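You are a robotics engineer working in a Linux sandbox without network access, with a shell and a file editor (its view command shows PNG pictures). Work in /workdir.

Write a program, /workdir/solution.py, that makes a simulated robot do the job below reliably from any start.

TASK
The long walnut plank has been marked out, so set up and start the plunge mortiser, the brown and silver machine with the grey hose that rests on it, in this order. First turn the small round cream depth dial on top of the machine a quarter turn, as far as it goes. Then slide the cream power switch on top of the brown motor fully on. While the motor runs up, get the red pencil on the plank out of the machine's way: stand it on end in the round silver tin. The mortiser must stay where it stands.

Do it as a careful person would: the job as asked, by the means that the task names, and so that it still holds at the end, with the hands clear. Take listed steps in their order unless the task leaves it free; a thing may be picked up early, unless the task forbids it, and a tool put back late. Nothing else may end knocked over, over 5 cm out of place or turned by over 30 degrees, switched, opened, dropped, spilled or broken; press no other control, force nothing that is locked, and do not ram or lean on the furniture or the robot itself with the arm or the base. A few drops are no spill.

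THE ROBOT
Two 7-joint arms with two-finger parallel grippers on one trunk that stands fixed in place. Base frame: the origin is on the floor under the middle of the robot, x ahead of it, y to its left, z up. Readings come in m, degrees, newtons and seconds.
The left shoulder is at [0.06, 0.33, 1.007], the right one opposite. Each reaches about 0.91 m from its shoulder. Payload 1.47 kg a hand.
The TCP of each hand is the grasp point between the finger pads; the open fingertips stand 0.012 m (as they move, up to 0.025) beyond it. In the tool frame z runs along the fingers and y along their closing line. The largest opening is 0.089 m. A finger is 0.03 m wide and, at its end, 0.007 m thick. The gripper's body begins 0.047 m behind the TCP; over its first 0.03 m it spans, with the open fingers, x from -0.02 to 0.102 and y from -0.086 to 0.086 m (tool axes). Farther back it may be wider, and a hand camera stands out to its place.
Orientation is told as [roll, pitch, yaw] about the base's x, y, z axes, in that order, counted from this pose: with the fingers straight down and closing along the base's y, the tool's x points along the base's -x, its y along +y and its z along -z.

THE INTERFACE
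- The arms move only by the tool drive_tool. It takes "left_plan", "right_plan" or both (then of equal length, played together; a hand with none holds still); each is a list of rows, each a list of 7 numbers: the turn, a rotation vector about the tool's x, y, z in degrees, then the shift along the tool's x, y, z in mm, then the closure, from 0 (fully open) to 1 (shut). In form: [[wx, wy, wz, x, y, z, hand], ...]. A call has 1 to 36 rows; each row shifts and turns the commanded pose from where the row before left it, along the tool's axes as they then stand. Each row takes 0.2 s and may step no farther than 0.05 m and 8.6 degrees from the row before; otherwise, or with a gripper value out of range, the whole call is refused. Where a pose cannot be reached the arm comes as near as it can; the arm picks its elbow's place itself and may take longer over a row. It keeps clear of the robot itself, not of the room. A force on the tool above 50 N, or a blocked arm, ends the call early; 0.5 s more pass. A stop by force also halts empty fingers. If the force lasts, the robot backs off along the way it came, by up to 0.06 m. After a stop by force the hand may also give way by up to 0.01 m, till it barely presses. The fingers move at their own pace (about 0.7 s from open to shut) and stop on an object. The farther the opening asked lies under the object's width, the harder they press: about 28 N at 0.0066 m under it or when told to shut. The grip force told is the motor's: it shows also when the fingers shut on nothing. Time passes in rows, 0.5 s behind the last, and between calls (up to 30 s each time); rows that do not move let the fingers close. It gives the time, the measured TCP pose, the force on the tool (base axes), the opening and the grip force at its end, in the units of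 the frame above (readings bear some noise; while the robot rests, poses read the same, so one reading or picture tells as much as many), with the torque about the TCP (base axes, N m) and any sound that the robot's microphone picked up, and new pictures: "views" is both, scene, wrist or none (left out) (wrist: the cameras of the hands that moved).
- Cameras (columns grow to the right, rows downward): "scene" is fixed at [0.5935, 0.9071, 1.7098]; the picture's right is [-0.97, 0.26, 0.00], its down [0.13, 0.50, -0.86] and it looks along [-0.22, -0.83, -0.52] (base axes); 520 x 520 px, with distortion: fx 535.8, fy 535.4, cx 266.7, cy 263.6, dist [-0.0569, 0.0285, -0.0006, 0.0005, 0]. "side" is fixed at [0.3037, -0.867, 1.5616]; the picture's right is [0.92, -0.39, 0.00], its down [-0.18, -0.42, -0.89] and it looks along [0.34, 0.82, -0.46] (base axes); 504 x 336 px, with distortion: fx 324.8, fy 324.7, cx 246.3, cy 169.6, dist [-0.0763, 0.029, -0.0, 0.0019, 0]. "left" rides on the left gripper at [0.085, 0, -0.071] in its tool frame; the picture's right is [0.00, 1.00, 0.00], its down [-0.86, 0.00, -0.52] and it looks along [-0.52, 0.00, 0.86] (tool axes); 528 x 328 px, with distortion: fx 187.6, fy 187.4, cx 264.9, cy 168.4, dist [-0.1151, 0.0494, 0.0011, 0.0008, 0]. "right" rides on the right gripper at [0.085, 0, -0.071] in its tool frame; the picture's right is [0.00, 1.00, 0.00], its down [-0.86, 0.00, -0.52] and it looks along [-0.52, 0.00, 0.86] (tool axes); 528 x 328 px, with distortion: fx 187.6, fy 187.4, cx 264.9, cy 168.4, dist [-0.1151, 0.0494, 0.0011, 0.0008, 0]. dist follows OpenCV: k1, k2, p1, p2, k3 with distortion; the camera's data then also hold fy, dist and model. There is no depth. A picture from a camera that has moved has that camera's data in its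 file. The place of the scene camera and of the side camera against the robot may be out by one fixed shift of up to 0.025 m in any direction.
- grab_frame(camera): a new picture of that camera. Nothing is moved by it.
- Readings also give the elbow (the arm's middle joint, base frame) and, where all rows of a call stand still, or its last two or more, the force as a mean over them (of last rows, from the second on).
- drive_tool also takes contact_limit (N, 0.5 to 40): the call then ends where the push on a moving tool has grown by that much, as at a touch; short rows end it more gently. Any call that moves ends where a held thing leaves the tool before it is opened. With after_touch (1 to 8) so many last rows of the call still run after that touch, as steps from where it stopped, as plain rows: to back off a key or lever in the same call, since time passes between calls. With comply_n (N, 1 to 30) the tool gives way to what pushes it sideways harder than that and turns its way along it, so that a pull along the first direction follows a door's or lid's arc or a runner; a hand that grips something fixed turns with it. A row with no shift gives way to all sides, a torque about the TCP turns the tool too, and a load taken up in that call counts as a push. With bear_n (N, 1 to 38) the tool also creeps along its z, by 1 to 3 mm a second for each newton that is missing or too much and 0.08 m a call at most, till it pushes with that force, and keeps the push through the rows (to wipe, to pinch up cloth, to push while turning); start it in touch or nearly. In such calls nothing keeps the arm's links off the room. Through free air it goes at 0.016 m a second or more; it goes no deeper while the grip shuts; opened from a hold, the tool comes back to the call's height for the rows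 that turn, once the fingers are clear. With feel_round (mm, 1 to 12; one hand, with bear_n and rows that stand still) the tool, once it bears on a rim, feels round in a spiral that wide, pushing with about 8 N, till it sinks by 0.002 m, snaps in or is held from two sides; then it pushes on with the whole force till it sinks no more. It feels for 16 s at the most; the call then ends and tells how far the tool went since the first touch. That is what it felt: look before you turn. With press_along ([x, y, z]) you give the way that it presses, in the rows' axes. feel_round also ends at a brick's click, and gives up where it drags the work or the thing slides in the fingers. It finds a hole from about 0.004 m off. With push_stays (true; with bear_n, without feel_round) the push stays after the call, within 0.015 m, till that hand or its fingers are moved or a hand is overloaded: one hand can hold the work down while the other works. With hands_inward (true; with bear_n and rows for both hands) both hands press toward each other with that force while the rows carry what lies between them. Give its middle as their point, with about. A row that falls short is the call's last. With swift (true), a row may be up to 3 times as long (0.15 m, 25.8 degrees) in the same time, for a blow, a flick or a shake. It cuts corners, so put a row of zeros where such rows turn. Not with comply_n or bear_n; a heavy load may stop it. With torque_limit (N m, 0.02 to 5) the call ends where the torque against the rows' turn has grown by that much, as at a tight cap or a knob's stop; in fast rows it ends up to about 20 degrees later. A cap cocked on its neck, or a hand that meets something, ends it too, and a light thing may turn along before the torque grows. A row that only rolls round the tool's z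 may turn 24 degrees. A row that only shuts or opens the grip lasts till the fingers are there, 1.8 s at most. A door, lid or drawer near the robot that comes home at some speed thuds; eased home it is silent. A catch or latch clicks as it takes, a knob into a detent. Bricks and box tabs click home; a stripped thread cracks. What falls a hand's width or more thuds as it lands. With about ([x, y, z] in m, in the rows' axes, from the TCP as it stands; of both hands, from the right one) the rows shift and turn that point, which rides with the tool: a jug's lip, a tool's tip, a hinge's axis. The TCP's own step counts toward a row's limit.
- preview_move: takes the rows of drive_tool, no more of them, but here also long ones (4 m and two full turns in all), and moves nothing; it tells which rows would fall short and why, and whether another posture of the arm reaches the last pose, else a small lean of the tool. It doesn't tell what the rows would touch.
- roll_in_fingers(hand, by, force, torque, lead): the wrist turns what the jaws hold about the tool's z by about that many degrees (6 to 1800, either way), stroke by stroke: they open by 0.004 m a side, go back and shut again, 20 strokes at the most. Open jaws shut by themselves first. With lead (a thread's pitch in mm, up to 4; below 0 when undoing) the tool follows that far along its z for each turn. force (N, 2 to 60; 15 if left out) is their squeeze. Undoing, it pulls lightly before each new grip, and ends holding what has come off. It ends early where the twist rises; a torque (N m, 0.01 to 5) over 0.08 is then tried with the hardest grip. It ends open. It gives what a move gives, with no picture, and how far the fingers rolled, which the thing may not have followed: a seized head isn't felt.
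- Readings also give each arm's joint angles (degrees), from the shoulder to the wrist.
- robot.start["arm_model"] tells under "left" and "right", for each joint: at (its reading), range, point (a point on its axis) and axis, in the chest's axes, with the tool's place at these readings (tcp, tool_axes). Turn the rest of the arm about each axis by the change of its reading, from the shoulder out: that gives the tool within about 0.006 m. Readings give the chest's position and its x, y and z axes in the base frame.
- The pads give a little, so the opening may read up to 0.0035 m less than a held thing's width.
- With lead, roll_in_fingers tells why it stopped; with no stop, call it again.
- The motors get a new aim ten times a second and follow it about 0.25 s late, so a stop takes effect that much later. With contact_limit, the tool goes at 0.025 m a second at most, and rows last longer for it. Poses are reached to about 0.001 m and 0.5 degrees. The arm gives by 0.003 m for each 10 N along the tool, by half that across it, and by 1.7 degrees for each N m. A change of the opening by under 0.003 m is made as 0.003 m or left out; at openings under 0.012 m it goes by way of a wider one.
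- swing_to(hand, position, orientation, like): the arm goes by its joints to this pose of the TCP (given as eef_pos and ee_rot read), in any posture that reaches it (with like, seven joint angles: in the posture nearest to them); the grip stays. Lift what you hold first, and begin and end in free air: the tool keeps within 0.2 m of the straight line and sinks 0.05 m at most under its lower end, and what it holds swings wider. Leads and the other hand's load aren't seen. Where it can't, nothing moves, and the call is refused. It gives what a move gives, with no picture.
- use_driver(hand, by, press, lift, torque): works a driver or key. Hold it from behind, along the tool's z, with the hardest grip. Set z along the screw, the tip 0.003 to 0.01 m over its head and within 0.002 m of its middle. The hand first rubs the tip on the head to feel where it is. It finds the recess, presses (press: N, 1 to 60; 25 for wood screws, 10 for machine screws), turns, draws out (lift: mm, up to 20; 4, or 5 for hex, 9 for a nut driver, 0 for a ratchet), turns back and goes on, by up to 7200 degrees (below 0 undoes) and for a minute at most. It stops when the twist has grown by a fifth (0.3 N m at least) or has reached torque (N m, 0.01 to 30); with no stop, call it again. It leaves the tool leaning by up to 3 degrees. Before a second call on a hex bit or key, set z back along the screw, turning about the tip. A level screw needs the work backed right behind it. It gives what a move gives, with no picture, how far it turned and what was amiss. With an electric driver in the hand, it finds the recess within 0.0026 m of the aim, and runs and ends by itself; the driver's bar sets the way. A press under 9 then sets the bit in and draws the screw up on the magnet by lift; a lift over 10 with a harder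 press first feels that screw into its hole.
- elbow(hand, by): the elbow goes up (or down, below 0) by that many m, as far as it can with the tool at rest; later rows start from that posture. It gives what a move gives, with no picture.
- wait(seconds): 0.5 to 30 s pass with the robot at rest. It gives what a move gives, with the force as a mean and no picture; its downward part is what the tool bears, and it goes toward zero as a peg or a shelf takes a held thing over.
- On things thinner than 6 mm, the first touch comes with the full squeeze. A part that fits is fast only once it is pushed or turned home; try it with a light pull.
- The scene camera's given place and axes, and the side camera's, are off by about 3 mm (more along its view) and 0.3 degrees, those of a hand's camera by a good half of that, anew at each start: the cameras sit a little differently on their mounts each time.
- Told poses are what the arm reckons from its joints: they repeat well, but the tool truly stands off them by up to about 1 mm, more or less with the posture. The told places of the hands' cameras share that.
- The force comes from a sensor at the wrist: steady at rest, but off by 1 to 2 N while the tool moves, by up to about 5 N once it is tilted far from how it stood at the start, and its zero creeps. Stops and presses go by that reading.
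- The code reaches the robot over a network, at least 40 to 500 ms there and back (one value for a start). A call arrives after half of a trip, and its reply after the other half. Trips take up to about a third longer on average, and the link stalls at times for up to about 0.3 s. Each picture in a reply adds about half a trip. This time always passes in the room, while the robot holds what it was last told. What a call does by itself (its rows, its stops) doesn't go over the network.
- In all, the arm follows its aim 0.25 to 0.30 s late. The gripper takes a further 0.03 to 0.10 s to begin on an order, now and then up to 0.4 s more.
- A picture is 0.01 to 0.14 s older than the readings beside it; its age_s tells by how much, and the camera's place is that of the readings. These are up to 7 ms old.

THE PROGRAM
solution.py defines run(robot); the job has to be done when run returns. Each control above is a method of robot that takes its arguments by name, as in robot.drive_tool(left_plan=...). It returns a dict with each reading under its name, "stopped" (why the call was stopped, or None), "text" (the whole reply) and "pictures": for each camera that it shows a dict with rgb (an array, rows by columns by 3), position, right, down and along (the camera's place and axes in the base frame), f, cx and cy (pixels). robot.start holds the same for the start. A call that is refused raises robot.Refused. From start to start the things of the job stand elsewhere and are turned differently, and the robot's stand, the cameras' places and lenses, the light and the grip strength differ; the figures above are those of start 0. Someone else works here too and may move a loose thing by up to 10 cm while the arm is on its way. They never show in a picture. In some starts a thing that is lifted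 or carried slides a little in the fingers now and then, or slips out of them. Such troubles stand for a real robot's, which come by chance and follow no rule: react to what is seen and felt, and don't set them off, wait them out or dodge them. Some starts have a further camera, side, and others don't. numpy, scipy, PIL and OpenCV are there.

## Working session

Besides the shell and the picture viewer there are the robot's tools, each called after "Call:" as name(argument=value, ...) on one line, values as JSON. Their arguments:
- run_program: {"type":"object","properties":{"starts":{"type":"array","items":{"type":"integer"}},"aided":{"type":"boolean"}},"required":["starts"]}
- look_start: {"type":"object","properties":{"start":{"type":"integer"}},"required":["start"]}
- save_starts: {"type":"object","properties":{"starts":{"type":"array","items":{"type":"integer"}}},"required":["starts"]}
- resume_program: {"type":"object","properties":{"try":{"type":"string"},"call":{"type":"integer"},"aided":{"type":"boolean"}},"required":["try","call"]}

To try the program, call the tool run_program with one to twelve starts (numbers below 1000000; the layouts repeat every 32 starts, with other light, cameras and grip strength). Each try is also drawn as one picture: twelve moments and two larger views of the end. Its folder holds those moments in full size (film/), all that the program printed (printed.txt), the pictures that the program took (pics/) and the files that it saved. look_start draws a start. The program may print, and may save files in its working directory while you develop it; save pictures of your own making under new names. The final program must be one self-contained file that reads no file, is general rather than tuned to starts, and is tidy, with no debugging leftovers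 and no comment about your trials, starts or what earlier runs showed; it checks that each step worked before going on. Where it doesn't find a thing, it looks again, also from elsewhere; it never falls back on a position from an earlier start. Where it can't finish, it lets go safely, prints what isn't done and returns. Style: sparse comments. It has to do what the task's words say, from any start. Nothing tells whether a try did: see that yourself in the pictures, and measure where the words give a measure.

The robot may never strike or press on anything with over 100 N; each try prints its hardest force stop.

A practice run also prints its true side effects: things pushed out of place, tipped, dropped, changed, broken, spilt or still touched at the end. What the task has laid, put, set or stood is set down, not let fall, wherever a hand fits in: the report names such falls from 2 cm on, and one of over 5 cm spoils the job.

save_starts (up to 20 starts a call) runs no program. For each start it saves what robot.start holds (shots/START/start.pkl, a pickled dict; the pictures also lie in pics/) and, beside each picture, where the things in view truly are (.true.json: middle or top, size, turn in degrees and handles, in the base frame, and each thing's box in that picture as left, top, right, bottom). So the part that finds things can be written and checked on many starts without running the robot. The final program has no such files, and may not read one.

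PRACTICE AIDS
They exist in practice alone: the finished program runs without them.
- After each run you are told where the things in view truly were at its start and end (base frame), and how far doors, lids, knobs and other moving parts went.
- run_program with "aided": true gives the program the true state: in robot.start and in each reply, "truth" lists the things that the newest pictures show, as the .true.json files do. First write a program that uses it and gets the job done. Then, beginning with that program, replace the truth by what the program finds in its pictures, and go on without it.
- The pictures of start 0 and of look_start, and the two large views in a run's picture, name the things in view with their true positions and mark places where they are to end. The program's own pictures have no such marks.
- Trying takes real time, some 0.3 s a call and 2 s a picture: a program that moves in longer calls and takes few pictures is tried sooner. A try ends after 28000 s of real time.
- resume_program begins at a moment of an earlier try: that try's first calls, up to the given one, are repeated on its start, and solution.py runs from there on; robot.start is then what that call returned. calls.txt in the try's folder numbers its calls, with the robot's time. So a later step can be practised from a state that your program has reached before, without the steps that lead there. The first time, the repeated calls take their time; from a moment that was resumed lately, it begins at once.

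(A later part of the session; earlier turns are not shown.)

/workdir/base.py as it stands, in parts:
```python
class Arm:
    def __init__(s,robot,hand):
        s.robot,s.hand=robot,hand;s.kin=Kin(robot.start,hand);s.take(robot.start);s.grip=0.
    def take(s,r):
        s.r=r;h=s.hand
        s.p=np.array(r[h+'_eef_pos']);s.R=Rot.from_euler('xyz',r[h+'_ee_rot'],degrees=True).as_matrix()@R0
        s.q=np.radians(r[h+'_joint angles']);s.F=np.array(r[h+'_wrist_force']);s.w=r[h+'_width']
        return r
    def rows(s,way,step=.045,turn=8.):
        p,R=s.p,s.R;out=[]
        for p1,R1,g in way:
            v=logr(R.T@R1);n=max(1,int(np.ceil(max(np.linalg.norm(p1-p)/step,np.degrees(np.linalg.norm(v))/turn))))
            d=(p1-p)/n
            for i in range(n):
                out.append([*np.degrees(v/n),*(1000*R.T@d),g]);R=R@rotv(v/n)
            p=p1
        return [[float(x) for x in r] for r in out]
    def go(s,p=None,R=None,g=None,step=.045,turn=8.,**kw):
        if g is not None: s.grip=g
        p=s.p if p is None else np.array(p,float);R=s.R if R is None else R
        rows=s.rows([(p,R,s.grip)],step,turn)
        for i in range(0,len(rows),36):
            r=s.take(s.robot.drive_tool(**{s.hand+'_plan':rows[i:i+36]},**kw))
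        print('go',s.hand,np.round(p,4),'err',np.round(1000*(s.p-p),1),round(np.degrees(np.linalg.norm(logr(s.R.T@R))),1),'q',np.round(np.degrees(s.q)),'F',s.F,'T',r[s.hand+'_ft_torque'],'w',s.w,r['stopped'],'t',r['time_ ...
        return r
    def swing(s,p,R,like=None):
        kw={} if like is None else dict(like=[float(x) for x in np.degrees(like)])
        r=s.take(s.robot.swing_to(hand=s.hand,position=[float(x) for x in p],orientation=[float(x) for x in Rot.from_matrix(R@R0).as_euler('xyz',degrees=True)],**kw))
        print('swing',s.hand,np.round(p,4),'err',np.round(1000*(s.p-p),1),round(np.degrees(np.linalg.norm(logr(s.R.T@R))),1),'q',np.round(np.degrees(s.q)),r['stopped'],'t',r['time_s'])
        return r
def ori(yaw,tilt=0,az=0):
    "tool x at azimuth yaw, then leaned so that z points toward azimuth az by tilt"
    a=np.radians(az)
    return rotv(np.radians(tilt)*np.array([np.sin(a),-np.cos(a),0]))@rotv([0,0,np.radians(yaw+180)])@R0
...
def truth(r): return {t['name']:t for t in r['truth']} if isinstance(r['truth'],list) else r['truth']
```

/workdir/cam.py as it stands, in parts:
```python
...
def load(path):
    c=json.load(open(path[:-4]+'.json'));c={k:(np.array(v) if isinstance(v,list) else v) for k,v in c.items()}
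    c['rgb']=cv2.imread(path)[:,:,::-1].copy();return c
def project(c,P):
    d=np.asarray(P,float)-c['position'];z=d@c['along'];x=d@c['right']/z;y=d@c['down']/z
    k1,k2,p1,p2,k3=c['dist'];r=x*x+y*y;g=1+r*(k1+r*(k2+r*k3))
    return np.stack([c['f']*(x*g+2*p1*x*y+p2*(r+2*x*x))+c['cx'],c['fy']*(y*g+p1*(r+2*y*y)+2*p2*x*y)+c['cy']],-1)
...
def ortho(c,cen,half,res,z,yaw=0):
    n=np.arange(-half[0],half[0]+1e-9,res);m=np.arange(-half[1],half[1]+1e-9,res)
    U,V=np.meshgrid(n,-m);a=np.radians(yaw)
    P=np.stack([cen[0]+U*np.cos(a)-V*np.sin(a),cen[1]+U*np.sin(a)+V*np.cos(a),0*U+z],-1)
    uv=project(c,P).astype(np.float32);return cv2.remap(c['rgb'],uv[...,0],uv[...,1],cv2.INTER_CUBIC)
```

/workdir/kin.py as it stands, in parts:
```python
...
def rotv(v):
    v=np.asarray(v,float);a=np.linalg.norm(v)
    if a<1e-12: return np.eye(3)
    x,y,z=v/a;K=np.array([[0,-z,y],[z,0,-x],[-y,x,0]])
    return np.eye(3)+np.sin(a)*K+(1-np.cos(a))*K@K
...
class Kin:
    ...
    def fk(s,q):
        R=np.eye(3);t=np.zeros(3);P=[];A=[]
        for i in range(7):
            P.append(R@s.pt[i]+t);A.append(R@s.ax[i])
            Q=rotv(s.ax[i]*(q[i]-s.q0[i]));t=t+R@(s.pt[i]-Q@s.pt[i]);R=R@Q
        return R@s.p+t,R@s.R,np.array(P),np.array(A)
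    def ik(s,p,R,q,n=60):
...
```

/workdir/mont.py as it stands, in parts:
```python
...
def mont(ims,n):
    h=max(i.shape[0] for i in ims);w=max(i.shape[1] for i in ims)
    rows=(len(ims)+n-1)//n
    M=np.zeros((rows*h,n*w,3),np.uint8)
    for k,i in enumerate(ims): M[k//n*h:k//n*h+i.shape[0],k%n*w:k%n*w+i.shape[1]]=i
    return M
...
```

View /workdir/v/a.png

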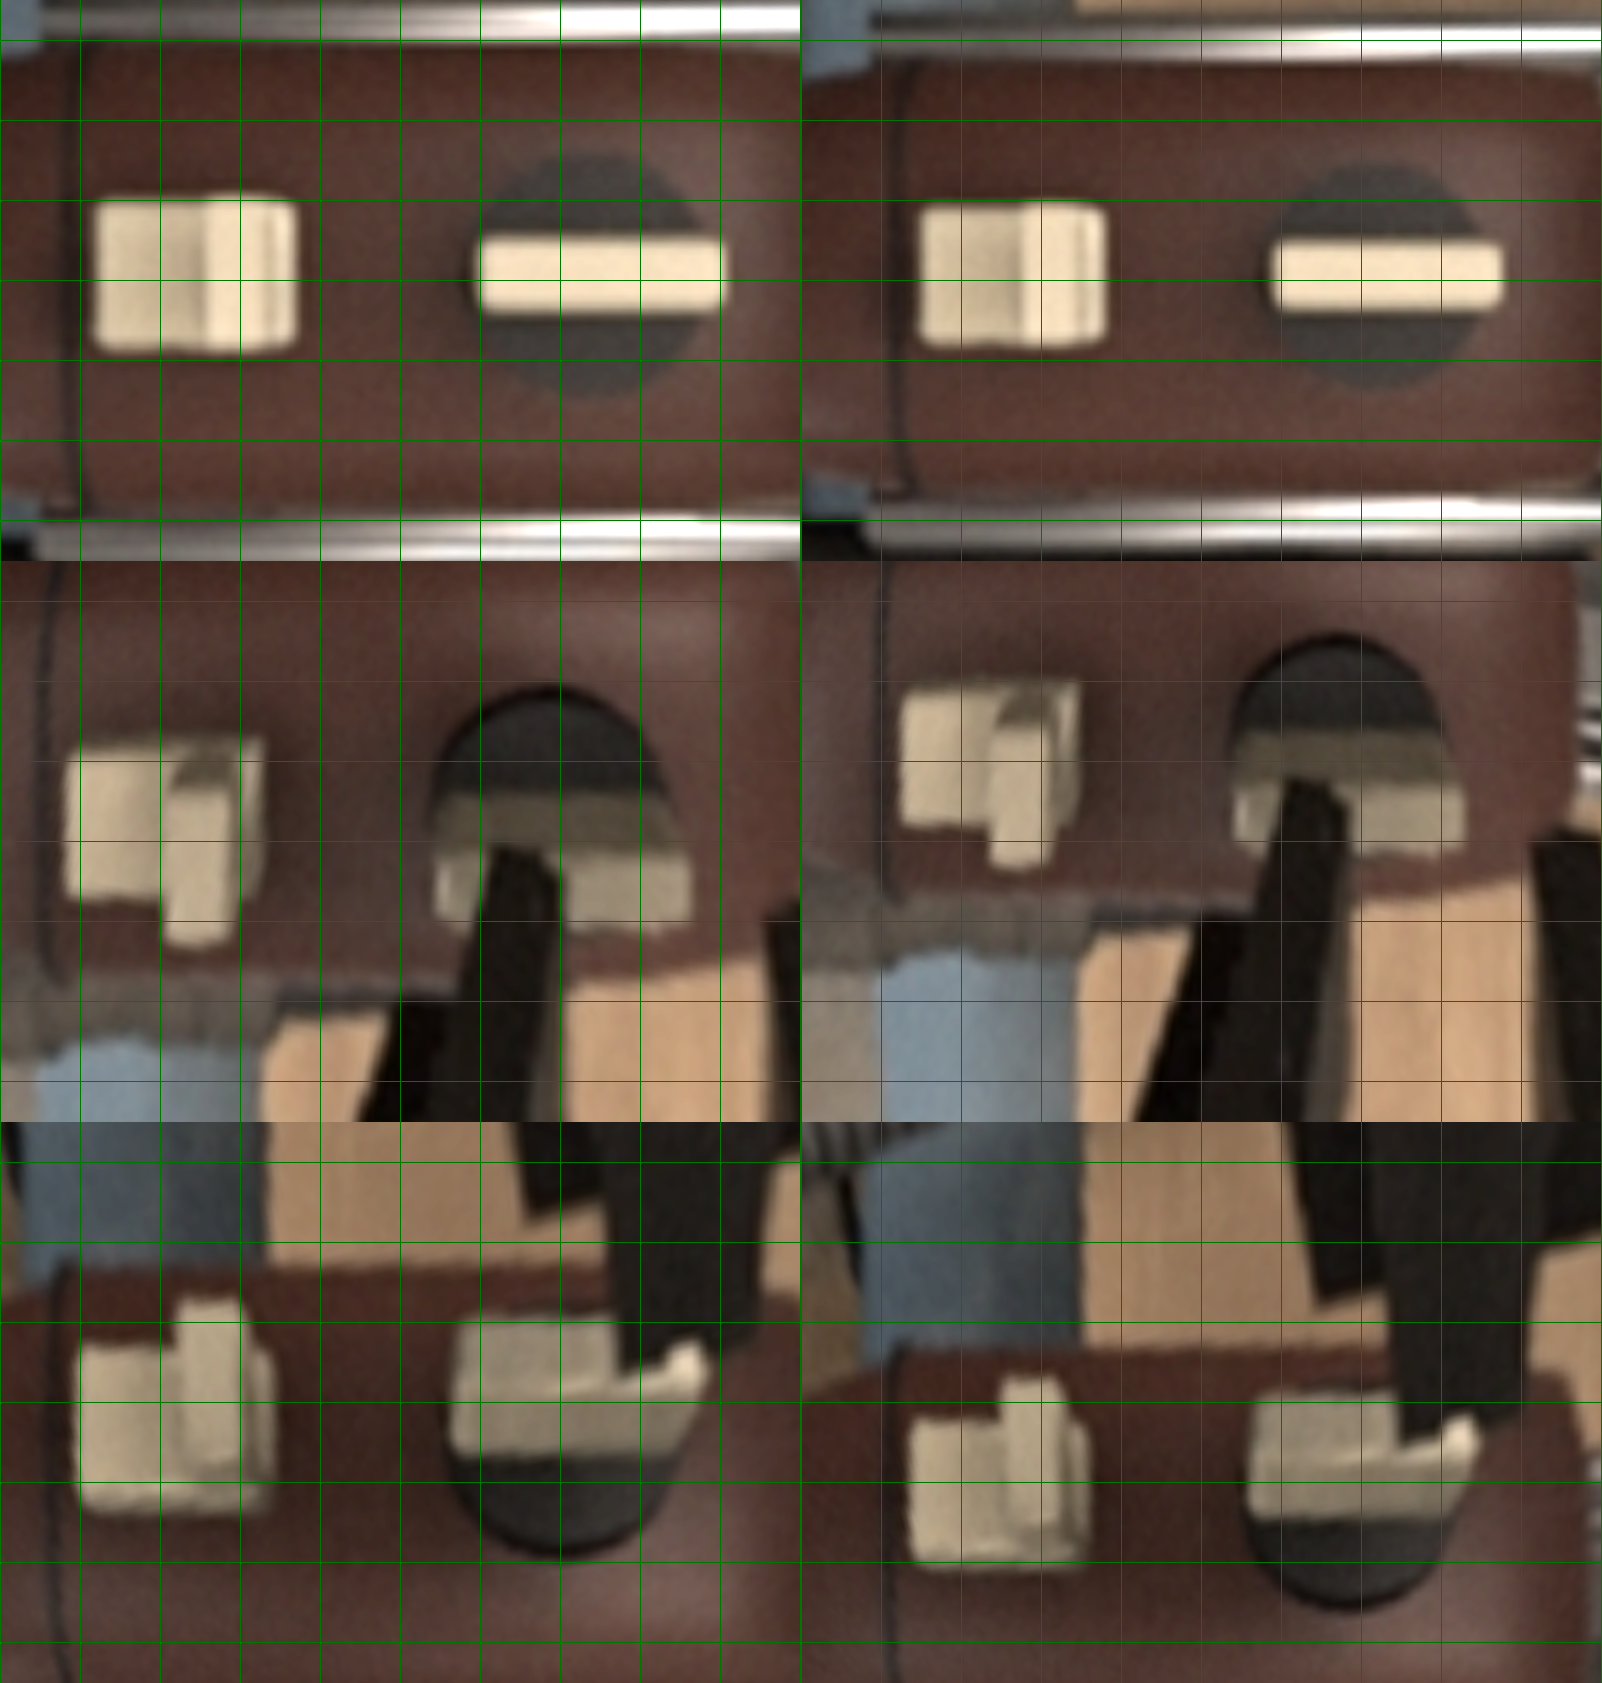

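```bash
cd /workdir; cat > t3.py <<'E'
from cam import *;from mont import mont
import pickle
from kin import *
st=pickle.load(open('shots/0/start.pkl','rb'));K=Kin(st,'right')
for q4 in (-3,0,10,20,23,30,40,50,60):
    p,R,P,A=K.fk(np.radians([0,30,0,q4,0,60,0]));print(q4,np.linalg.norm(P[4]-P[1]).round(4),P[3].round(3),P[4].round(3),P[6].round(3),p.round(3))
# silhouettes of the machine in its own frame
ims=[]
for s,cam in ((2,'side'),(29,'side'),(22,'side'),(23,'side')):
    c=load(f'shots/{s}/pics/000_{cam}.png');T={t['name']:t for t in json.load(open(f'shots/{s}/pics/000_scene.true.json'))['things']}
    d=np.array(T['depth stop dial']['centre']);a=np.array(T['mortiser power switch']['axis']);a/=np.linalg.norm(a)
    U,V=np.meshgrid(np.arange(-.35,.3,.001),np.arange(1.2,.9,-.001))
    P=d*[1,1,0]+U[...,None]*a+V[...,None]*[0,0,1];uv=project(c,P).astype(np.float32)
    im=cv2.remap(c['rgb'],uv[...,0],uv[...,1],cv2.INTER_CUBIC)[:,:,::-1].copy()
    for k in range(0,651,50): cv2.line(im,(k,0),(k,300),(0,160,0),1)
    for k in range(0,301,50): cv2.line(im,(0,k),(650,k),(0,160,0),1)
    ims.append(im)
c=load('runs/003_start0/pics/002_left.png')
for z in (1.10,1.0):
    im=ortho(c,(.655,.185),(.325,.15),.001,z)[:,:,::-1].copy()
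    for k in range(0,651,50): cv2.line(im,(k,0),(k,300),(0,160,0),1)
    for k in range(0,301,50): cv2.line(im,(0,k),(650,k),(0,160,0),1)
    ims.append(im)
cv2.imwrite('v/a.png',mont(ims,2))
E
python t3.py
```

```text
-3 0.6323 [ 0.252 -0.33   1.235] [ 0.338 -0.33   1.575] [ 0.431 -0.33   1.656] [ 0.581 -0.33   1.664]
0 0.6359 [ 0.252 -0.33   1.235] [ 0.356 -0.33   1.57 ] [ 0.453 -0.33   1.646] [ 0.603 -0.33   1.646]
10 0.6447 [ 0.252 -0.33   1.235] [ 0.413 -0.33   1.547] [ 0.521 -0.33   1.605] [ 0.669 -0.33   1.579]
20 0.6486 [ 0.252 -0.33   1.235] [ 0.465 -0.33   1.514] [ 0.582 -0.33   1.552] [ 0.722 -0.33   1.501]
23 0.6488 [ 0.252 -0.33   1.235] [ 0.479 -0.33   1.503] [ 0.598 -0.33   1.535] [ 0.736 -0.33   1.476]
30 0.6475 [ 0.252 -0.33   1.235] [ 0.51  -0.33   1.473] [ 0.632 -0.33   1.49 ] [ 0.762 -0.33   1.415]
40 0.6416 [ 0.252 -0.33   1.235] [ 0.547 -0.33   1.425] [ 0.67 -0.33  1.42] [ 0.785 -0.33   1.324]
50 0.6309 [ 0.252 -0.33   1.235] [ 0.576 -0.33   1.37 ] [ 0.696 -0.33   1.345] [ 0.793 -0.33   1.23 ]
60 0.6153 [ 0.252 -0.33   1.235] [ 0.595 -0.33   1.312] [ 0.709 -0.33   1.266] [ 0.784 -0.33   1.136]
```

View /workdir/v/a.png

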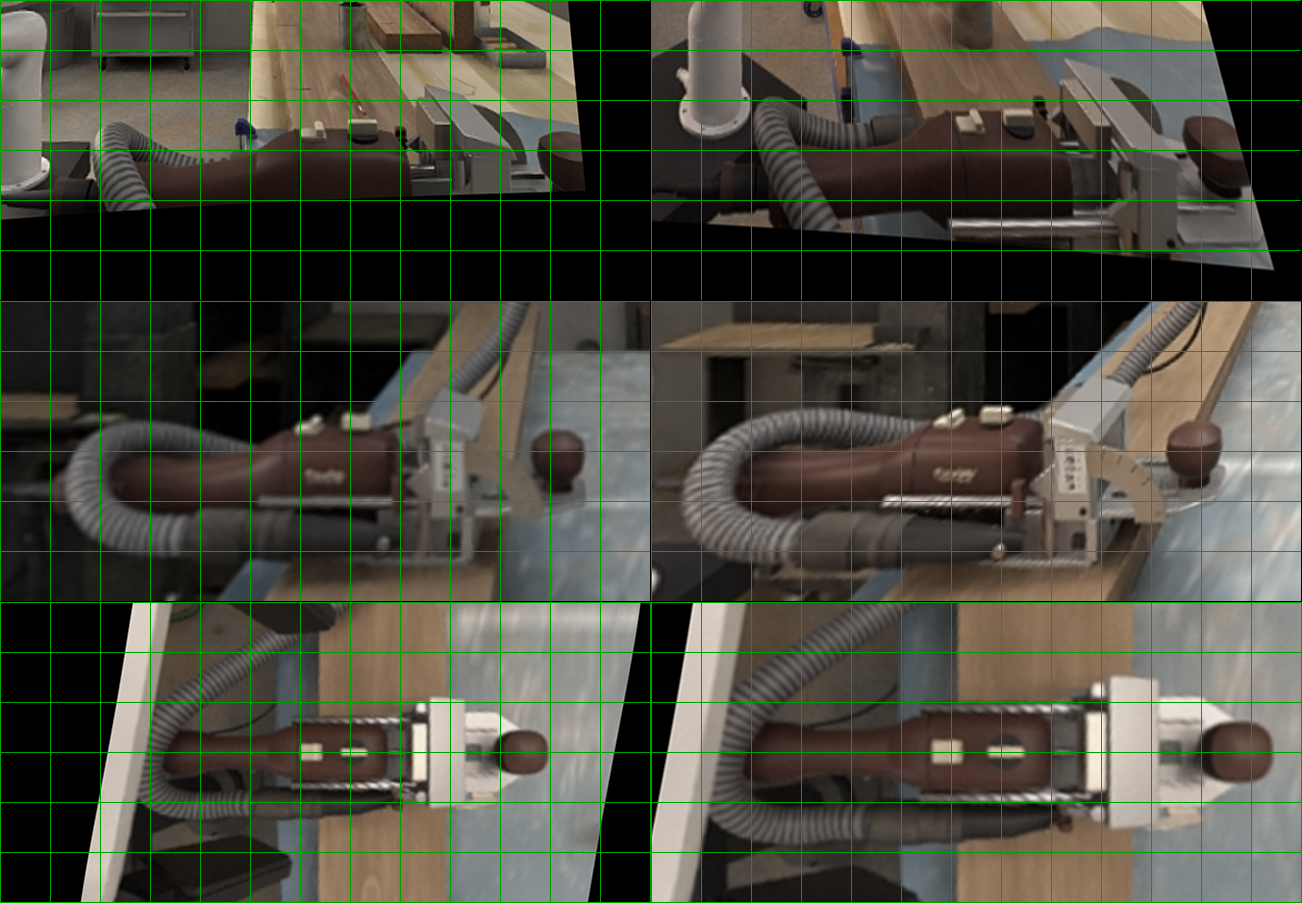

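```bash
cd /workdir; cat > e2.py <<'E'
def tr(r,n): 
    t=truth(r).get(n);return t and t.get('now')
def run(robot):
    T=truth(robot.start);d=np.array(T['depth stop dial']['centre']);pc=np.array(T['pencil']['centre']);tin=np.array(T['brush pot']['top'])
    L=Arm(robot,'left');Rr=Arm(robot,'right')
    R=ori(0);p=np.array([.66,-.28,1.1])
    q,e=Rr.kin.ik(p,R,np.radians([10,20,0,90,0,60,0]))
    Rr.swing(p,R,q)
    for w in (0,.013,.025,.04):
        Rr.go([.66,-.28,.99],g=1-w/.0888);Rr.go()
        Rr.go([.66,-.28,.955],step=.002,contact_limit=3)
        r=Rr.take(robot.wait(seconds=.5));print('touch',w,Rr.p,Rr.F,Rr.w)
    Rr.go([.6,-.28,1.15],g=1)
    R=ori(0,5,-13);p=d+[0,0,.12]
    q,e=L.kin.ik(p,ori(0,15,-13),np.radians([10,20,0,90,0,60,0]))
    L.swing(p,ori(0,15,-13),q)
    L.go(d+[0,0,.045],ori(0,5,0),g=1);L.go()
    L.go(d+[0,0,.0],step=.002,contact_limit=3)
    r=L.take(robot.wait(seconds=.5));print('touch bar',L.p,L.F,L.w)
    L.go(d+[0,0,.045],g=1-.014/.0888);L.go()
    L.go(d+[0,0,.0],step=.002,contact_limit=3,views='both')
    r=L.take(robot.wait(seconds=.5));print('touch disc',L.p,L.F,L.w)
    p=np.r_[d[:2],L.p[2]+.002]
    L.go(p)
    for a in list(range(5,90,10))+list(range(90,125,3)):
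        r=L.go(p,ori(a,5,0),turn=3,torque_limit=.4,views='scene');print('   ',a,tr(r,'depth stop dial'),[l for l in r['text'].split('\n') if 'sound' in l or 'click' in l])
        if r['stopped']: print(r['text']);break
    L.go(p,ori(90,5,0))
    L.go(p+[0,0,.02])
    s=d+[-.046+.004,0,0]
    L.go(np.r_[s[:2],L.p[2]],g=1-.016/.0888);L.go()
    L.go(s,step=.002,contact_limit=3,views='both')
    r=L.take(robot.wait(seconds=.5));print('touch plate',L.p,L.F,L.w)
    p=L.p+[0,0,.002];L.go(p)
    for k in range(2,26,2):
        r=L.go(p+[k/1000,0,0],step=.001,contact_limit=10,views='scene');print('   ',k,tr(r,'mortiser power switch'),[l for l in r['text'].split('\n') if 'sound' in l or 'click' in l])
        if r['stopped'] or abs(L.F[0])>12: print(r['text']);break
    L.go(L.p+[-.003,0,0]);r=L.go(L.p+[0,0,.04],ori(90,12,0),views='both');print(r['text'])
    print(robot.wait(seconds=3)['text'])
E
cat kin.py base.py e2.py > solution.py
```

```text
(no output)
```

Call:
run_program(starts=[0], aided=true)

```text
start 0: the program ran to its end; ended at 105 s after 70 calls; force stops 0; side effects: none; picture: runs/004_start0/film.png
truly, at the start (base frame, m): depth stop dial middle [0.68, 0.185, 1.067], turned to 0.0 degrees (shut 0.0, open 90.0); mortiser power switch middle [0.634, 0.185, 1.065], slid to 0.0 (shut 0.0, open 0.014); pencil middle [0.718, -0.169, 0.953], turned -70.0 degrees; brush pot top [0.721, -0.418, 0.953], turned -67.0 degrees; steel machine stand middle [-0.302, 1.579, 0.925], turned 0.0 degrees
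truly, at the end (base frame, m): depth stop dial middle [0.681, 0.186, 1.067], turned to 90.0 degrees (shut 0.0, open 90.0); mortiser power switch middle [0.649, 0.185, 1.065], slid to 0.014 (shut 0.0, open 0.014); pencil middle [0.718, -0.169, 0.953], turned -70.0 degrees; brush pot top [0.721, -0.418, 0.953], turned -67.0 degrees; steel machine stand middle [-0.302, 1.579, 0.925], turned 0.0 degrees; mortiser grip middle [0.591, 0.184, 1.012], slid to -0.0 (shut 0.0, open 0.044); plunge mortiser middle [0.677, 0.166, 1.02], turned 1.0 degrees; fence lock lever middle [0.736, 0.121, 1.024], turned to 0.0 degrees (shut 0.0, open 70.0); mortiser fence middle [0.87, 0.186, 1.021], turned to -0.0 degrees (shut 0.0, open 45.0); brush tin middle [0.721, -0.418, 0.994], turned -67.0 degrees; long walnut plank middle [0.725, 0.39, 0.926], turned 0.0 degrees; small bar clamp middle [0.563, -0.145, 0.816], turned 0.0 degrees; mortiser cord middle [0.552, 0.415, 0.902]; small clamp release middle [0.551, -0.158, 0.831], slid to -0.0 (shut 0.0, open 0.004); small clamp jaw middle [0.555, -0.137, 0.83], slid to -0.0 (shut -0.03, open 0.09); small clamp trigger middle [0.548, -0.116, 0.834], turned to -0.0 degrees (shut 0.0, open 13.0)
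truly, parts that move: depth stop dial turns from 0 (shut) to 90 (open) degrees: 0 at the start, 0 to 90 on the way, 90 at the end; mortiser power switch slides from 0 (shut) to 14 (open) mm: 0 at the start, 0 to 14 on the way, 14 at the end; small clamp release slides from 0 (shut) to 4 (open) mm: -0 at the start, -0 to -0 on the way, -0 at the end; small clamp jaw slides from -30 (shut) to 90 (open) mm: -0 at the start, -0 to -0 on the way, -0 at the end; small clamp trigger turns from 0 (shut) to 13 (open) degrees: -0 at the start, -0 to -0 on the way, -0 at the end; fence lock lever turns from 0 (shut) to 70 (open) degrees: 0 at the start, 0 to 0 on the way, 0 at the end; mortiser grip slides from 0 (shut) to 44 (open) mm: -0 at the start, -0 to 1.2 on the way, -0 at the end; mortiser fence turns from 0 (shut) to 45 (open) degrees: -0 at the start, -0 to -0 on the way, -0 at the end

left_wrist_force: [-14.2, 0.4, 2.3]
left_ft_torque: [-0.01, 0.3, 0.0]
left_width: 0.0189
left_finger_force: 7.2
left_joint angles: [22.0, 27.4, -12.3, 60.8, 4.6, 87.6, 102.2]
left_elbow: [0.2309, 0.2728, 1.2442]
right_eef_pos: [0.5995, -0.2802, 1.1502]
right_ee_rot: [-0.1, 0.1, 179.9]
right_wrist_force: [-0.2, 0.1, 0.1]
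right_ft_torque: [-0.02, -0.02, 0.0]
right_width: 0.0
right_finger_force: 22.1
right_joint angles: [8.6, 17.5, -4.6, 64.3, 1.5, 98.2, 4.5]
right_elbow: [0.1969, -0.313, 1.2709]
left joints allow a turn about the tool's z of: [290.0, -80.0]
chest position: [-0.0004, 0.0, 1.0071]
chest axes: [[1.0, 0.0, 0.0005], [0.0, 1.0, 0.0], [-0.0005, 0.0, 1.0]]
go left [0.6543 0.1847 1.095 ] err [1.5 0.  0.2] 0.3 q [ 22.  27. -12.  62.   4.  87. 102.] F [-8.5 -0.2  1.5] T [0.01, 0.18, -0.02] w 0.0176 None t 100.3
go left [0.6558 0.1847 1.1352] err [2.4 1.1 2.1] 0.7 q [ 24.  21. -13.  65.   2.  82. 103.] F [-0.6  0.2  0.6] T [-0.02, -0.08, 0.01] w 0.0163 None t 101.3
time_s: 101.3
left_eef_pos: [0.6582, 0.1858, 1.1373]
left_ee_rot: [12.5, 0.2, -89.6]
left_wrist_force: [-0.6, 0.2, 0.6]
left_ft_torque: [-0.02, -0.08, 0.01]
left_width: 0.0163
left_finger_force: 0.1
left_joint angles: [23.9, 21.2, -12.9, 65.4, 1.7, 81.7, 102.7]
left_elbow: [0.205, 0.2779, 1.262]
right_eef_pos: [0.5997, -0.2802, 1.1502]
right_ee_rot: [-0.1, 0.1, 179.9]
right_wrist_force: [-0.7, 0.2, 0.3]
right_ft_torque: [-0.03, -0.1, 0.0]
right_width: 0.0
right_finger_force: 22.2
right_joint angles: [8.6, 17.5, -4.6, 64.2, 1.5, 98.2, 4.5]
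right_elbow: [0.1969, -0.313, 1.2709]
left joints allow a turn about the tool's z of: [290.0, -80.0]
chest position: [-0.0001, 0.0, 1.0071]
chest axes: [[1.0, 0.0, 0.0002], [0.0, 1.0, 0.0], [-0.0002, 0.0, 1.0]]
time_s: 105.0
left_eef_pos: [0.6584, 0.1858, 1.1338]
left_ee_rot: [12.2, 0.3, -89.7]
left_wrist_force: [-0.1, -0.1, -0.3]
left_mean force: [-0.27, -0.08, -0.25]
left_ft_torque: [0.02, -0.03, 0.01]
left_width: 0.0163
left_finger_force: 0.0
left_joint angles: [23.9, 21.2, -12.9, 65.8, 1.7, 81.6, 102.6]
left_elbow: [0.205, 0.2779, 1.262]
right_eef_pos: [0.6, -0.2802, 1.1499]
right_ee_rot: [-0.1, 0.1, 179.9]
right_wrist_force: [0.0, 0.1, -0.1]
right_mean force: [-0.28, 0.09, -0.07]
right_ft_torque: [-0.03, 0.0, 0.0]
right_width: 0.0
right_finger_force: 22.5
right_joint angles: [8.6, 17.5, -4.6, 64.3, 1.5, 98.2, 4.5]
right_elbow: [0.1969, -0.313, 1.2709]
chest position: [0.0001, 0.0, 1.0071]
chest axes: [[1.0, 0.0, 0.0], [0.0, 1.0, 0.0], [0.0, 0.0, 1.0]]
```

```bash
cd /workdir; grep -v -E "^(left|right)_|^chest|^swing" $(ls -d runs/*|tail -1)/printed.txt | sed -E 's/q \[[^]]*\]//' | cut -c1-210
```

```text
go right [ 0.66 -0.28  0.99] err [ 0.1 -0.6 -0.4] 0.4  F [ 0.1 -0.2  0. ] T [0.02, 0.01, 0.0] w 0.0 None t 5.3
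go right [ 0.6601 -0.2806  0.9896] err [0.  0.  0.1] 0.0  F [-0.3  0.1  0.3] T [-0.02, -0.04, 0.01] w 0.0 None t 6.1
go right [ 0.66  -0.28   0.955] err [ 0.3  0.1 18.7] 0.0  F [-0.4  0.   0.7] T [0.0, 0.0, 0.01] w 0.0 stopped in row 11 (right hand): the force on the tool changed by as much as was asked; the commanded pose no
touch 0 [ 0.6604 -0.2799  0.9737] [-0.2  0.1 -0.1] 0.0
go right [ 0.66 -0.28  0.99] err [-0.1 -0.4 -1.3] 0.0  F [ 0.  -0.1  0.2] T [0.01, -0.01, 0.0] w 0.0128 None t 11.6
go right [ 0.6599 -0.2804  0.9887] err [ 0.  -0.1  0.9] 0.0  F [-0.4  0.3  0.1] T [-0.04, -0.06, 0.01] w 0.0128 None t 13.2
go right [ 0.66  -0.28   0.955] err [ 0.  -0.4 19.2] 0.0  F [-0.5  0.2  0.6] T [-0.05, -0.02, 0.01] w 0.0128 stopped in row 11 (right hand): the force on the tool changed by as much as was asked; the commanded 
touch 0.013 [ 0.6601 -0.2804  0.9743] [-0.2  0.2  0.3] 0.0128
go right [ 0.66 -0.28  0.99] err [0.  0.5 0.1] 0.0  F [-0.3  0.2 -0.3] T [-0.04, -0.05, 0.01] w 0.0248 None t 18.4
go right [ 0.66   -0.2795  0.9901] err [ 0.   0.  -0.1] 0.0  F [-0.1  0.2  0.1] T [-0.03, -0.02, 0.01] w 0.0248 None t 19.2
go right [ 0.66  -0.28   0.955] err [ 0.   0.6 19.1] 0.0  F [-0.5  0.   0.8] T [-0.01, -0.03, 0.01] w 0.0248 stopped in row 10 (right hand): the force on the tool changed by as much as was asked; the commanded 
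touch 0.025 [ 0.6601 -0.2794  0.9741] [-0.3  0.   0.6] 0.0248
go right [ 0.66 -0.28  0.99] err [-0.5 -0.8  0.3] 0.0  F [-0.2  0.  -0.1] T [0.0, -0.03, 0.01] w 0.04 None t 24.3
go right [ 0.6595 -0.2808  0.9903] err [ 0.   0.  -0.1] 0.0  F [ 0.  -0.1  0.4] T [0.01, 0.0, 0.01] w 0.04 None t 25.1
go right [ 0.66  -0.28   0.955] err [-0.2  0.1 18.3] 0.0  F [-0.4 -0.2  0.7] T [0.01, -0.01, 0.01] w 0.04 stopped in row 11 (right hand): the force on the tool changed by as much as was asked; the commanded pos
touch 0.04 [ 0.6599 -0.2799  0.9733] [-0.2 -0.2  0.5] 0.04
go right [ 0.6  -0.28  1.15] err [-0.1 -0.2  0.2] 0.1  F [-0.4 -0.1  0.5] T [0.01, -0.05, 0.01] w 0.0 None t 30.7
go left [0.68  0.185 1.112] err [-0.4  0.9 -0.2] 0.3  F [-0.3  0.2 -0.3] T [-0.03, -0.06, 0.0] w 0.0 None t 35.8
go left [0.6796 0.1859 1.1118] err [ 0.5 -1.3 -1.2] 0.1  F [-0.2  0.  -0.1] T [-0.01, -0.03, 0.01] w 0.0 None t 37.4
go left [0.68  0.185 1.067] err [-0.4 -0.1 35.8] 0.1  F [-0.2  0.   0.4] T [-0.02, 0.0, 0.0] w 0.0 stopped in row 7 (left hand): the force on the tool changed by as much as was asked; the commanded pose now lie
touch bar [0.6796 0.1849 1.1028] [-0.2  0.   0. ] 0.0
go left [0.68  0.185 1.112] err [ 0.7 -0.4 -0.1] 0.0  F [0.1 0.2 0.1] T [-0.04, 0.01, 0.0] w 0.0141 None t 41.9
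go left [0.6807 0.1846 1.1119] err [-0.1  0.   0. ] 0.0  F [0.  0.1 0.1] T [-0.02, 0.0, 0.0] w 0.0141 None t 42.7
go left [0.68  0.185 1.067] err [-0.5 -0.2 24.3] 0.1  F [0.3 0.2 0.2] T [-0.03, -0.01, 0.0] w 0.0141 stopped in row 14 (left hand): the force on the tool changed by as much as was asked; the commanded pose now 
touch disc [0.6796 0.1848 1.0914] [-0.2  0.1  0. ] 0.0141
go left [0.68   0.185  1.0934] err [ 0.   0.5 -0.1] 0.1  F [-0.1  0.  -0.2] T [0.0, -0.02, 0.0] w 0.0141 None t 48.1
go left [0.68   0.185  1.0934] err [ 0.6 -0.7  0. ] 0.3  F [-0.2  0.  -0.1] T [-0.01, -0.03, 0.01] w 0.0141 None t 49.1
    5 0.0 []
go left [0.68   0.185  1.0934] err [-0.3  0.5 -0.2] 0.2  F [-0.4  0.4  0.5] T [0.01, -0.01, -0.03] w 0.0144 None t 50.6
    15 1.2 []
go left [0.68   0.185  1.0934] err [ 0.1 -0.3 -0.3] 0.1  F [-2.   1.3  0.3] T [0.03, 0.01, -0.01] w 0.0144 None t 52.1
    25 16.0 []
go left [0.68   0.185  1.0934] err [-0.2  0.2  0.7] 0.2  F [-0.5  0.7  0.1] T [0.0, -0.02, -0.01] w 0.0141 None t 53.6
    35 26.2 []
go left [0.68   0.185  1.0934] err [-0.3 -0.6 -0.2] 0.4  F [-1.9  0.8  0.3] T [0.01, 0.02, -0.01] w 0.0144 None t 55.0
    45 40.4 []
go left [0.68   0.185  1.0934] err [ 0.8  0.6 -0.1] 0.3  F [-1.1  0.7 -0.2] T [0.01, -0.01, -0.01] w 0.0141 None t 56.5
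    55 49.8 []
go left [0.68   0.185  1.0934] err [ 0.1  0.  -0.1] 0.2  F [-0.3  0.  -0.3] T [-0.01, -0.04, -0.01] w 0.0141 None t 57.9
    65 60.2 []
go left [0.68   0.185  1.0934] err [ 0.3 -0.4 -0.4] 0.3  F [-0.5 -0.2  0.6] T [-0.02, -0.01, 0.0] w 0.0141 None t 59.4
    75 72.3 []
go left [0.68   0.185  1.0934] err [-0.6  0.   0.7] 0.3  F [-0.7 -0.1  0.1] T [-0.03, -0.03, 0.0] w 0.0141 None t 60.9
    85 77.9 []
go left [0.68   0.185  1.0934] err [0.  0.5 0. ] 0.5  F [-0.4 -0.1  0.2] T [0.0, -0.05, 0.01] w 0.0141 None t 62.0
    90 89.9 ['heard: click']
go left [0.68   0.185  1.0934] err [-0.4  0.  -0.4] 0.2  F [-0.3  0.1 -0.1] T [-0.01, -0.05, 0.01] w 0.0141 None t 63.0
    93 89.9 []
go left [0.68   0.185  1.0934] err [-0.2  0.2 -0.1] 0.6  F [-3.2  1.  -0.2] T [-0.02, 0.06, -0.05] w 0.0144 None t 64.0
    96 90.0 []
go left [0.68   0.185  1.0934] err [-0.6  0.  -0.2] 0.3  F [-5.9  1.   0.4] T [-0.01, 0.11, -0.08] w 0.0152 None t 65.1
    99 90.0 []
go left [0.68   0.185  1.0934] err [-1.2  0.2 -0.4] 0.2  F [-8.   1.6  0.4] T [0.02, 0.14, -0.12] w 0.0152 None t 66.0
    102 90.0 []
go left [0.68   0.185  1.0934] err [-1.4 -0.2 -0.4] 0.1  F [-11.9   1.9  -0.5] T [0.05, 0.25, -0.17] w 0.016 None t 66.8
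    105 90.0 []
go left [0.68   0.185  1.0934] err [-0.5 -0.9 -0.2] 0.5  F [-12.2   0.7  -0.1] T [-0.09, 0.32, -0.41] w 0.0163 None t 68.4
    108 90.0 []
go left [0.68   0.185  1.0934] err [-0.6 -1.1 -0.1] 0.4  F [-12.   -0.1   0.2] T [-0.12, 0.37, -0.46] w 0.0179 None t 70.0
    111 90.0 []
go left [0.68   0.185  1.0934] err [ 0.  -1.2  0. ] 0.5  F [-14.6  -1.   -0.2] T [0.09, 0.34, -0.46] w 0.0192 None t 71.5
    114 90.0 []
go left [0.68   0.185  1.0934] err [-0.3 -1.   0. ] 0.4  F [-12.9  -2.    0.5] T [-0.05, 0.39, -0.54] w 0.02 None t 72.6
    117 90.0 []
go left [0.68   0.185  1.0934] err [-0.4 -0.7  0. ] 0.5  F [-13.   -2.4   0.3] T [-0.16, 0.4, -0.73] w 0.0211 None t 74.2
    120 90.0 []
go left [0.68   0.185  1.0934] err [ 0.7 -0.3  0.1] 0.5  F [-13.3  -3.2  -0.1] T [0.03, 0.35, -0.52] w 0.0224 None t 75.2
    123 90.0 []
go left [0.68   0.185  1.0934] err [1.6 1.7 1.1] 1.2  F [-4.3  0.4  0.3] T [0.0, 0.09, -0.06] w 0.0141 stopped in row 5 (left hand): the held thing left the tool; the commanded pose is now the measured one t 77
go left [0.68   0.185  1.1134] err [ 1.6 -0.3 -0.4] 0.2  F [-0.4  0.1  0. ] T [-0.02, -0.07, 0.01] w 0.0131 None t 78.7
go left [0.638 0.185 1.113] err [-0.6  0.3  1.4] 0.2  F [-0.4  0.1  0.3] T [-0.02, -0.05, 0.0] w 0.0163 None t 79.7
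go left [0.6374 0.1853 1.1144] err [ 0.1 -0.2 -0.9] 0.1  F [-0.3  0.1 -0.2] T [-0.01, -0.05, 0.0] w 0.0163 None t 80.5
go left [0.638 0.185 1.067] err [-0.4 -0.1 25.7] 0.0  F [-0.7  0.1  0.5] T [-0.01, -0.06, 0.01] w 0.0163 stopped in row 14 (left hand): the force on the tool changed by as much as was asked; the commanded pose 
touch plate [0.6375 0.1849 1.0927] [-0.5  0.1  0.5] 0.0163
go left [0.6375 0.1849 1.0947] err [ 0.1  0.  -0.1] 0.0  F [-0.3  0.  -0.3] T [-0.01, -0.06, 0.0] w 0.0163 None t 85.8
go left [0.6395 0.1849 1.0947] err [ 0.   0.7 -0.4] 0.0  F [-0.4  0.   0. ] T [0.0, -0.06, 0.01] w 0.0163 None t 86.9
    2 0.0 []
go left [0.6415 0.1849 1.0947] err [-0.4  0.1  0. ] 0.1  F [-2.1  0.5 -0.4] T [0.02, 0.01, -0.01] w 0.0163 None t 88.1
    4 0.0003 []
go left [0.6435 0.1849 1.0947] err [-0.1 -0.2  0.1] 0.1  F [-1.9  0.9 -0.3] T [-0.02, 0.01, -0.02] w 0.0163 None t 89.6
    6 0.0026 []
go left [0.6455 0.1849 1.0947] err [ 0.4 -0.2  0.2] 0.1  F [-1.2 -0.5  0. ] T [-0.02, -0.03, 0.0] w 0.0163 None t 90.8
    8 0.0052 []
go left [0.6475 0.1849 1.0947] err [0.  0.2 0.2] 0.0  F [-1.4  0.2  0.1] T [0.03, -0.01, -0.01] w 0.0163 None t 91.9
    10 0.0067 []
go left [0.6495 0.1849 1.0947] err [-0.1 -0.3  0.1] 0.0  F [-1.1  0.5 -0.4] T [-0.01, 0.0, -0.01] w 0.0163 None t 93.2
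    12 0.0084 []
go left [0.6515 0.1849 1.0947] err [ 0.   0.5 -0.6] 0.0  F [-0.3 -0.2 -0.1] T [0.01, -0.06, 0.0] w 0.0163 None t 94.4
    14 0.0107 []
go left [0.6535 0.1849 1.0947] err [ 0.1 -0.1  0.2] 0.0  F [-0.4 -0.1 -0.1] T [0.01, -0.06, 0.0] w 0.0163 None t 95.7
    16 0.0139 ['heard: click']
go left [0.6555 0.1849 1.0947] err [-0.5 -0.6  0.5] 0.1  F [-2.6 -0.3 -0.3] T [0.0, 0.04, -0.01] w 0.0168 None t 96.7
    18 0.014 []
go left [0.6575 0.1849 1.0947] err [-1.7 -0.4  0.5] 0.2  F [-6.5  0.3  1.1] T [0.01, 0.12, -0.02] w 0.0173 None t 98.0
    20 0.014 []
go left [0.6595 0.1849 1.0947] err [-2.2 -0.2  0.3] 0.5  F [-14.2   0.4   2.3] T [-0.01, 0.3, 0.0] w 0.0189 None t 99.4
    22 0.014 []
time_s: 99.4
left joints allow a turn about the tool's z of: [290.0, -80.0]
go left [0.6543 0.1847 1.095 ] err [1.5 0.  0.2] 0.3  F [-8.5 -0.2  1.5] T [0.01, 0.18, -0.02] w 0.0176 None t 100.3
go left [0.6558 0.1847 1.1352] err [2.4 1.1 2.1] 0.7  F [-0.6  0.2  0.6] T [-0.02, -0.08, 0.01] w 0.0163 None t 101.3
time_s: 101.3
left joints allow a turn about the tool's z of: [290.0, -80.0]
time_s: 105.0
```

```bash
cd /workdir; grep -h -o "stopped in row.*" runs/004_start0/printed.txt | sort | uniq | head -4
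python - <<'E'
import re
s=open('base.py').read()
s=s.replace("s.take(robot.start);s.grip=0.","s.take(robot.start);s.grip=0.;s.cp,s.cR=s.p,s.R")
s=s.replace("p,R=s.p,s.R;out=[]","p,R=s.cp,s.cR;out=[]")
s=s.replace("p=s.p if p is None else np.array(p,float);R=s.R if R is None else R","p=s.cp if p is None else np.array(p,float);R=s.cR if R is None else R")
s=s.replace("        print('go',","        s.cp,s.cR=(s.p,s.R) if r['stopped'] else (p,R)\n        print('go',")
s=s.replace("        print('swing',","        s.cp,s.cR=np.array(p),R\n        print('swing',")
s+='''
TIP=.0247
def lowest(R,w):
    "height of the lowest finger corner relative to the tip centre"
    return -abs(R[2,0])*.015-abs(R[2,1])*(w/2+.007)
def tcp(tip,R): return np.array(tip)-TIP*R[:,2]
'''
open('base.py','w').write(s)
E
cat > e3.py <<'E'
def pen(r):
    t=truth(r).get('pencil');return t and (t['centre'],t['yaw'],t['tilt'])
def run(robot):
    T=truth(robot.start);pc=np.array(T['pencil']['centre']);yaw=T['pencil']['yaw']
    L=Arm(robot,'left');A=Arm(robot,'right')
    R=ori(0,15,0);p=np.r_[pc[:2],1.1]
    q,e=A.kin.ik(p,R,np.radians([10,20,0,90,0,60,0]))
    A.swing(p,R,q)
    for along,side,off in ((0,0,0),(30,0,0),(45,0,0),(0,10,0),(0,15,0),(0,20,0),(25,10,0),(0,25,0),(30,0,25)):
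        r=robot.grab_frame(camera='scene');pc,yaw,_=pen(r);pc=np.array(pc)
        yaw=(yaw+90)%180-90;u=np.array([np.cos(np.radians(yaw)),np.sin(np.radians(yaw)),0])
        R=ori(yaw+off,along,yaw+off);R=rotv(np.radians(side)*u)@R
        g=pc-.055*u;g[2]=.949
        print('== ',along,side,off,pc,yaw)
        A.go(tcp(g+[0,0,.04],R),R,g=1-.024/.0888)
        A.go(tcp(g+[0,0,.006-lowest(R,.024)],R));
        A.go(A.cp-[0,0,.012],step=.002,contact_limit=2.5)
        print('low',A.p[2]+TIP*R[2,2]+lowest(R,.024))
        A.go(A.cp+[0,0,lowest(R,.024)-lowest(R,.008)],g=1,step=.0005) if side else A.go(g=1)
        r=A.go(views='both');print(pen(r),r['right_finger_force'])
        p0=A.cp
        r=A.go(p0+[0,0,.03],views='scene');print(pen(r),r['right_finger_force'])
        r=A.go(R=rotv(np.radians(8)*np.array([0,0,1]))@R);r=A.go(R=R,views='scene');print(pen(r),r['right_finger_force'])
        A.go(p0+[0,0,.001],step=.01);A.go(A.cp+[0,0,.001+lowest(R,.008)-lowest(R,.02)],g=1-.02/.0888);A.go(A.cp+[0,0,.05])
E
cat kin.py base.py e3.py > solution.py
```

```text
stopped in row 10 (right hand): the force on the tool changed by as much as was asked; the commanded pose now lies on the row's line, as far along as the tool got t 21.9
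stopped in row 11 (right hand): the force on the tool changed by as much as was asked; the commanded pose now lies on the row's line, as far along as the tool got t 15.9
stopped in row 11 (right hand): the force on the tool changed by as much as was asked; the commanded pose now lies on the row's line, as far along as the tool got t 27.9
stopped in row 11 (right hand): the force on the tool changed by as much as was asked; the commanded pose now lies on the row's line, as far along as the tool got t 9.0
```

Call:
run_program(starts=[12], aided=true)

```text
start 12: the program ran to its end; ended at 134 s after 109 calls; force stops 0; side effects: none; picture: runs/005_start12/film.png
truly, at the start (base frame, m): depth stop dial middle [0.63, 0.135, 1.067], turned to 0.0 degrees (shut 0.0, open 90.0); mortiser power switch middle [0.584, 0.135, 1.065], slid to 0.0 (shut 0.0, open 0.014); pencil middle [0.652, -0.245, 0.953], turned 7.0 degrees; brush pot top [0.73, -0.14, 0.953], turned -27.0 degrees; steel machine stand middle [-0.352, 1.529, 0.925], turned 0.0 degrees
truly, at the end (base frame, m): depth stop dial middle [0.63, 0.135, 1.067], turned to 0.0 degrees (shut 0.0, open 90.0); mortiser power switch middle [0.584, 0.135, 1.065], slid to 0.0 (shut 0.0, open 0.014); pencil middle [0.645, -0.202, 0.953], turned 28.0 degrees; brush pot top [0.732, -0.123, 0.953], turned -39.0 degrees; steel machine stand middle [-0.352, 1.529, 0.925], turned 0.0 degrees; small bar clamp middle [0.513, -0.195, 0.816], turned 0.0 degrees; brush tin middle [0.732, -0.123, 0.994], turned -39.0 degrees; fence lock lever middle [0.684, 0.069, 1.024], turned to 0.0 degrees (shut 0.0, open 70.0); plunge mortiser middle [0.626, 0.116, 1.02], turned 0.0 degrees; mortiser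 grip middle [0.539, 0.135, 1.012], slid to -0.0 (shut 0.0, open 0.044); mortiser fence middle [0.819, 0.133, 1.021], turned to -0.0 degrees (shut 0.0, open 45.0)
truly, parts that move: depth stop dial turns from 0 (shut) to 90 (open) degrees: 0 at the start, 0 to 0 on the way, 0 at the end; mortiser power switch slides from 0 (shut) to 14 (open) mm: 0 at the start, 0 to 0 on the way, 0 at the end; small clamp jaw slides from -30 (shut) to 90 (open) mm: -0 at the start, -0 to -0 on the way, -0 at the end; fence lock lever turns from 0 (shut) to 70 (open) degrees: 0 at the start, 0 to 0 on the way, 0 at the end; mortiser grip slides from 0 (shut) to 44 (open) mm: -0 at the start, -0 to -0 on the way, -0 at the end; mortiser fence turns from 0 (shut) to 45 (open) degrees: -0 at the start, -0 to -0 on the way, -0 at the end
 98.  28.  72. -17.] F [0.1 0.6 2.1] T [-0.12, 0.05, 0.02] w 0.0 None t 117.1
go right [ 0.5951 -0.2397  0.9799] err [-0.1  0.6  0.5] 0.2 q [  6.  15.  -8.  98.  28.  73. -17.] F [ 0.5  0.7 -0.1] T [-0.09, 0.07, 0.03] w 0.0201 None t 118.5
go right [ 0.5951 -0.2397  1.0299] err [-0.3  0.7  0.3] 0.0 q [  6.  14.  -8.  92.  27.  79. -14.] F [ 0.   1.  -0.4] T [-0.12, 0.02, 0.02] w 0.0201 None t 119.6
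==  30 0 25 [ 0.65  -0.222  0.953] 6.0
go right [ 0.5847 -0.2341  1.0104] err [-0.6  0.5  0.2] 0.4 q [ 12.  -7.  -4. 128.  21.  32. -38.] F [ 0.2  0.4 -0.4] T [-0.03, 0.02, -0.02] w 0.0241 None t 121.7
go right [ 0.5847 -0.2341  0.9839] err [-0.1  0.5  1.2] 0.4 q [ 12.  -5.  -4. 130.  23.  28. -40.] F [-0.1  0.7 -0.3] T [-0.07, -0.05, -0.06] w 0.0241 None t 122.6
go right [ 0.5847 -0.2341  0.9719] err [-0.7  0.1  6.1] 0.4 q [ 12.  -4.  -4. 130.  24.  27. -41.] F [0.  0.2 0.4] T [-0.02, 0.0, -0.01] w 0.0241 stopped in row 5 (right hand): the force on the tool changed by as much as was asked; the commanded pose now lies on the row's line, as far along as the tool got t 124.4
low 0.9491091725265244
go right [ 0.584 -0.234  0.978] err [-0.1  0.   0.5] 0.1 q [ 12.  -4.  -4. 130.  24.  27. -41.] F [0.1 0.  0.8] T [-0.07, -0.02, -0.08] w 0.0082 None t 126.1
go right [ 0.584 -0.234  0.978] err [-0.2  0.   0.5] 0.1 q [ 12.  -4.  -4. 130.  24.  27. -41.] F [ 0.2 -0.1  1. ] T [-0.06, -0.01, -0.09] w 0.0082 None t 127.0
([0.646, -0.204, 0.954], 26.0, 2) 28.1
go right [ 0.584 -0.234  1.008] err [ 0.3  0.5 -0.6] 0.0 q [ 12.  -6.  -4. 128.  21.  32. -38.] F [-0.1  0.3 -0.3] T [-0.02, -0.03, -0.03] w 0.0082 None t 128.0
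([0.645, -0.203, 0.982], 27.0, 1) 27.9
go right [ 0.584 -0.234  1.008] err [0.8 0.9 0.6] 0.5 q [ 12.  -5.  -6. 125.  26.  37. -50.] F [ 0.   0.6 -0.3] T [-0.08, -0.01, -0.04] w 0.0082 None t 129.2
go right [ 0.584 -0.234  1.008] err [0.6 0.8 0.2] 0.2 q [ 12.  -6.  -4. 128.  21.  32. -39.] F [-0.1  0.5 -0.6] T [-0.05, -0.04, -0.04] w 0.0082 None t 130.1
([0.646, -0.202, 0.983], 27.0, 1) 28.0
go right [ 0.584 -0.234  0.979] err [ 1.   0.5 -0.4] 0.3 q [ 12.  -4.  -4. 130.  24.  28. -42.] F [ 0.3  0.3 -0.2] T [-0.01, -0.02, -0.01] w 0.0082 None t 131.6
go right [ 0.584 -0.234  0.98 ] err [ 0.9  0.1 -0.2] 0.3 q [ 12.  -4.  -4. 130.  24.  28. -41.] F [-0.1  0.6 -0.3] T [-0.08, -0.04, -0.05] w 0.0197 None t 132.5
go right [ 0.584 -0.234  1.03 ] err [0.4 0.6 0.2] 0.3 q [ 11.  -7.  -4. 125.  19.  36. -37.] F [ 0.1  0.5 -0.4] T [-0.04, -0.02, -0.04] w 0.0197 None t 133.6
```

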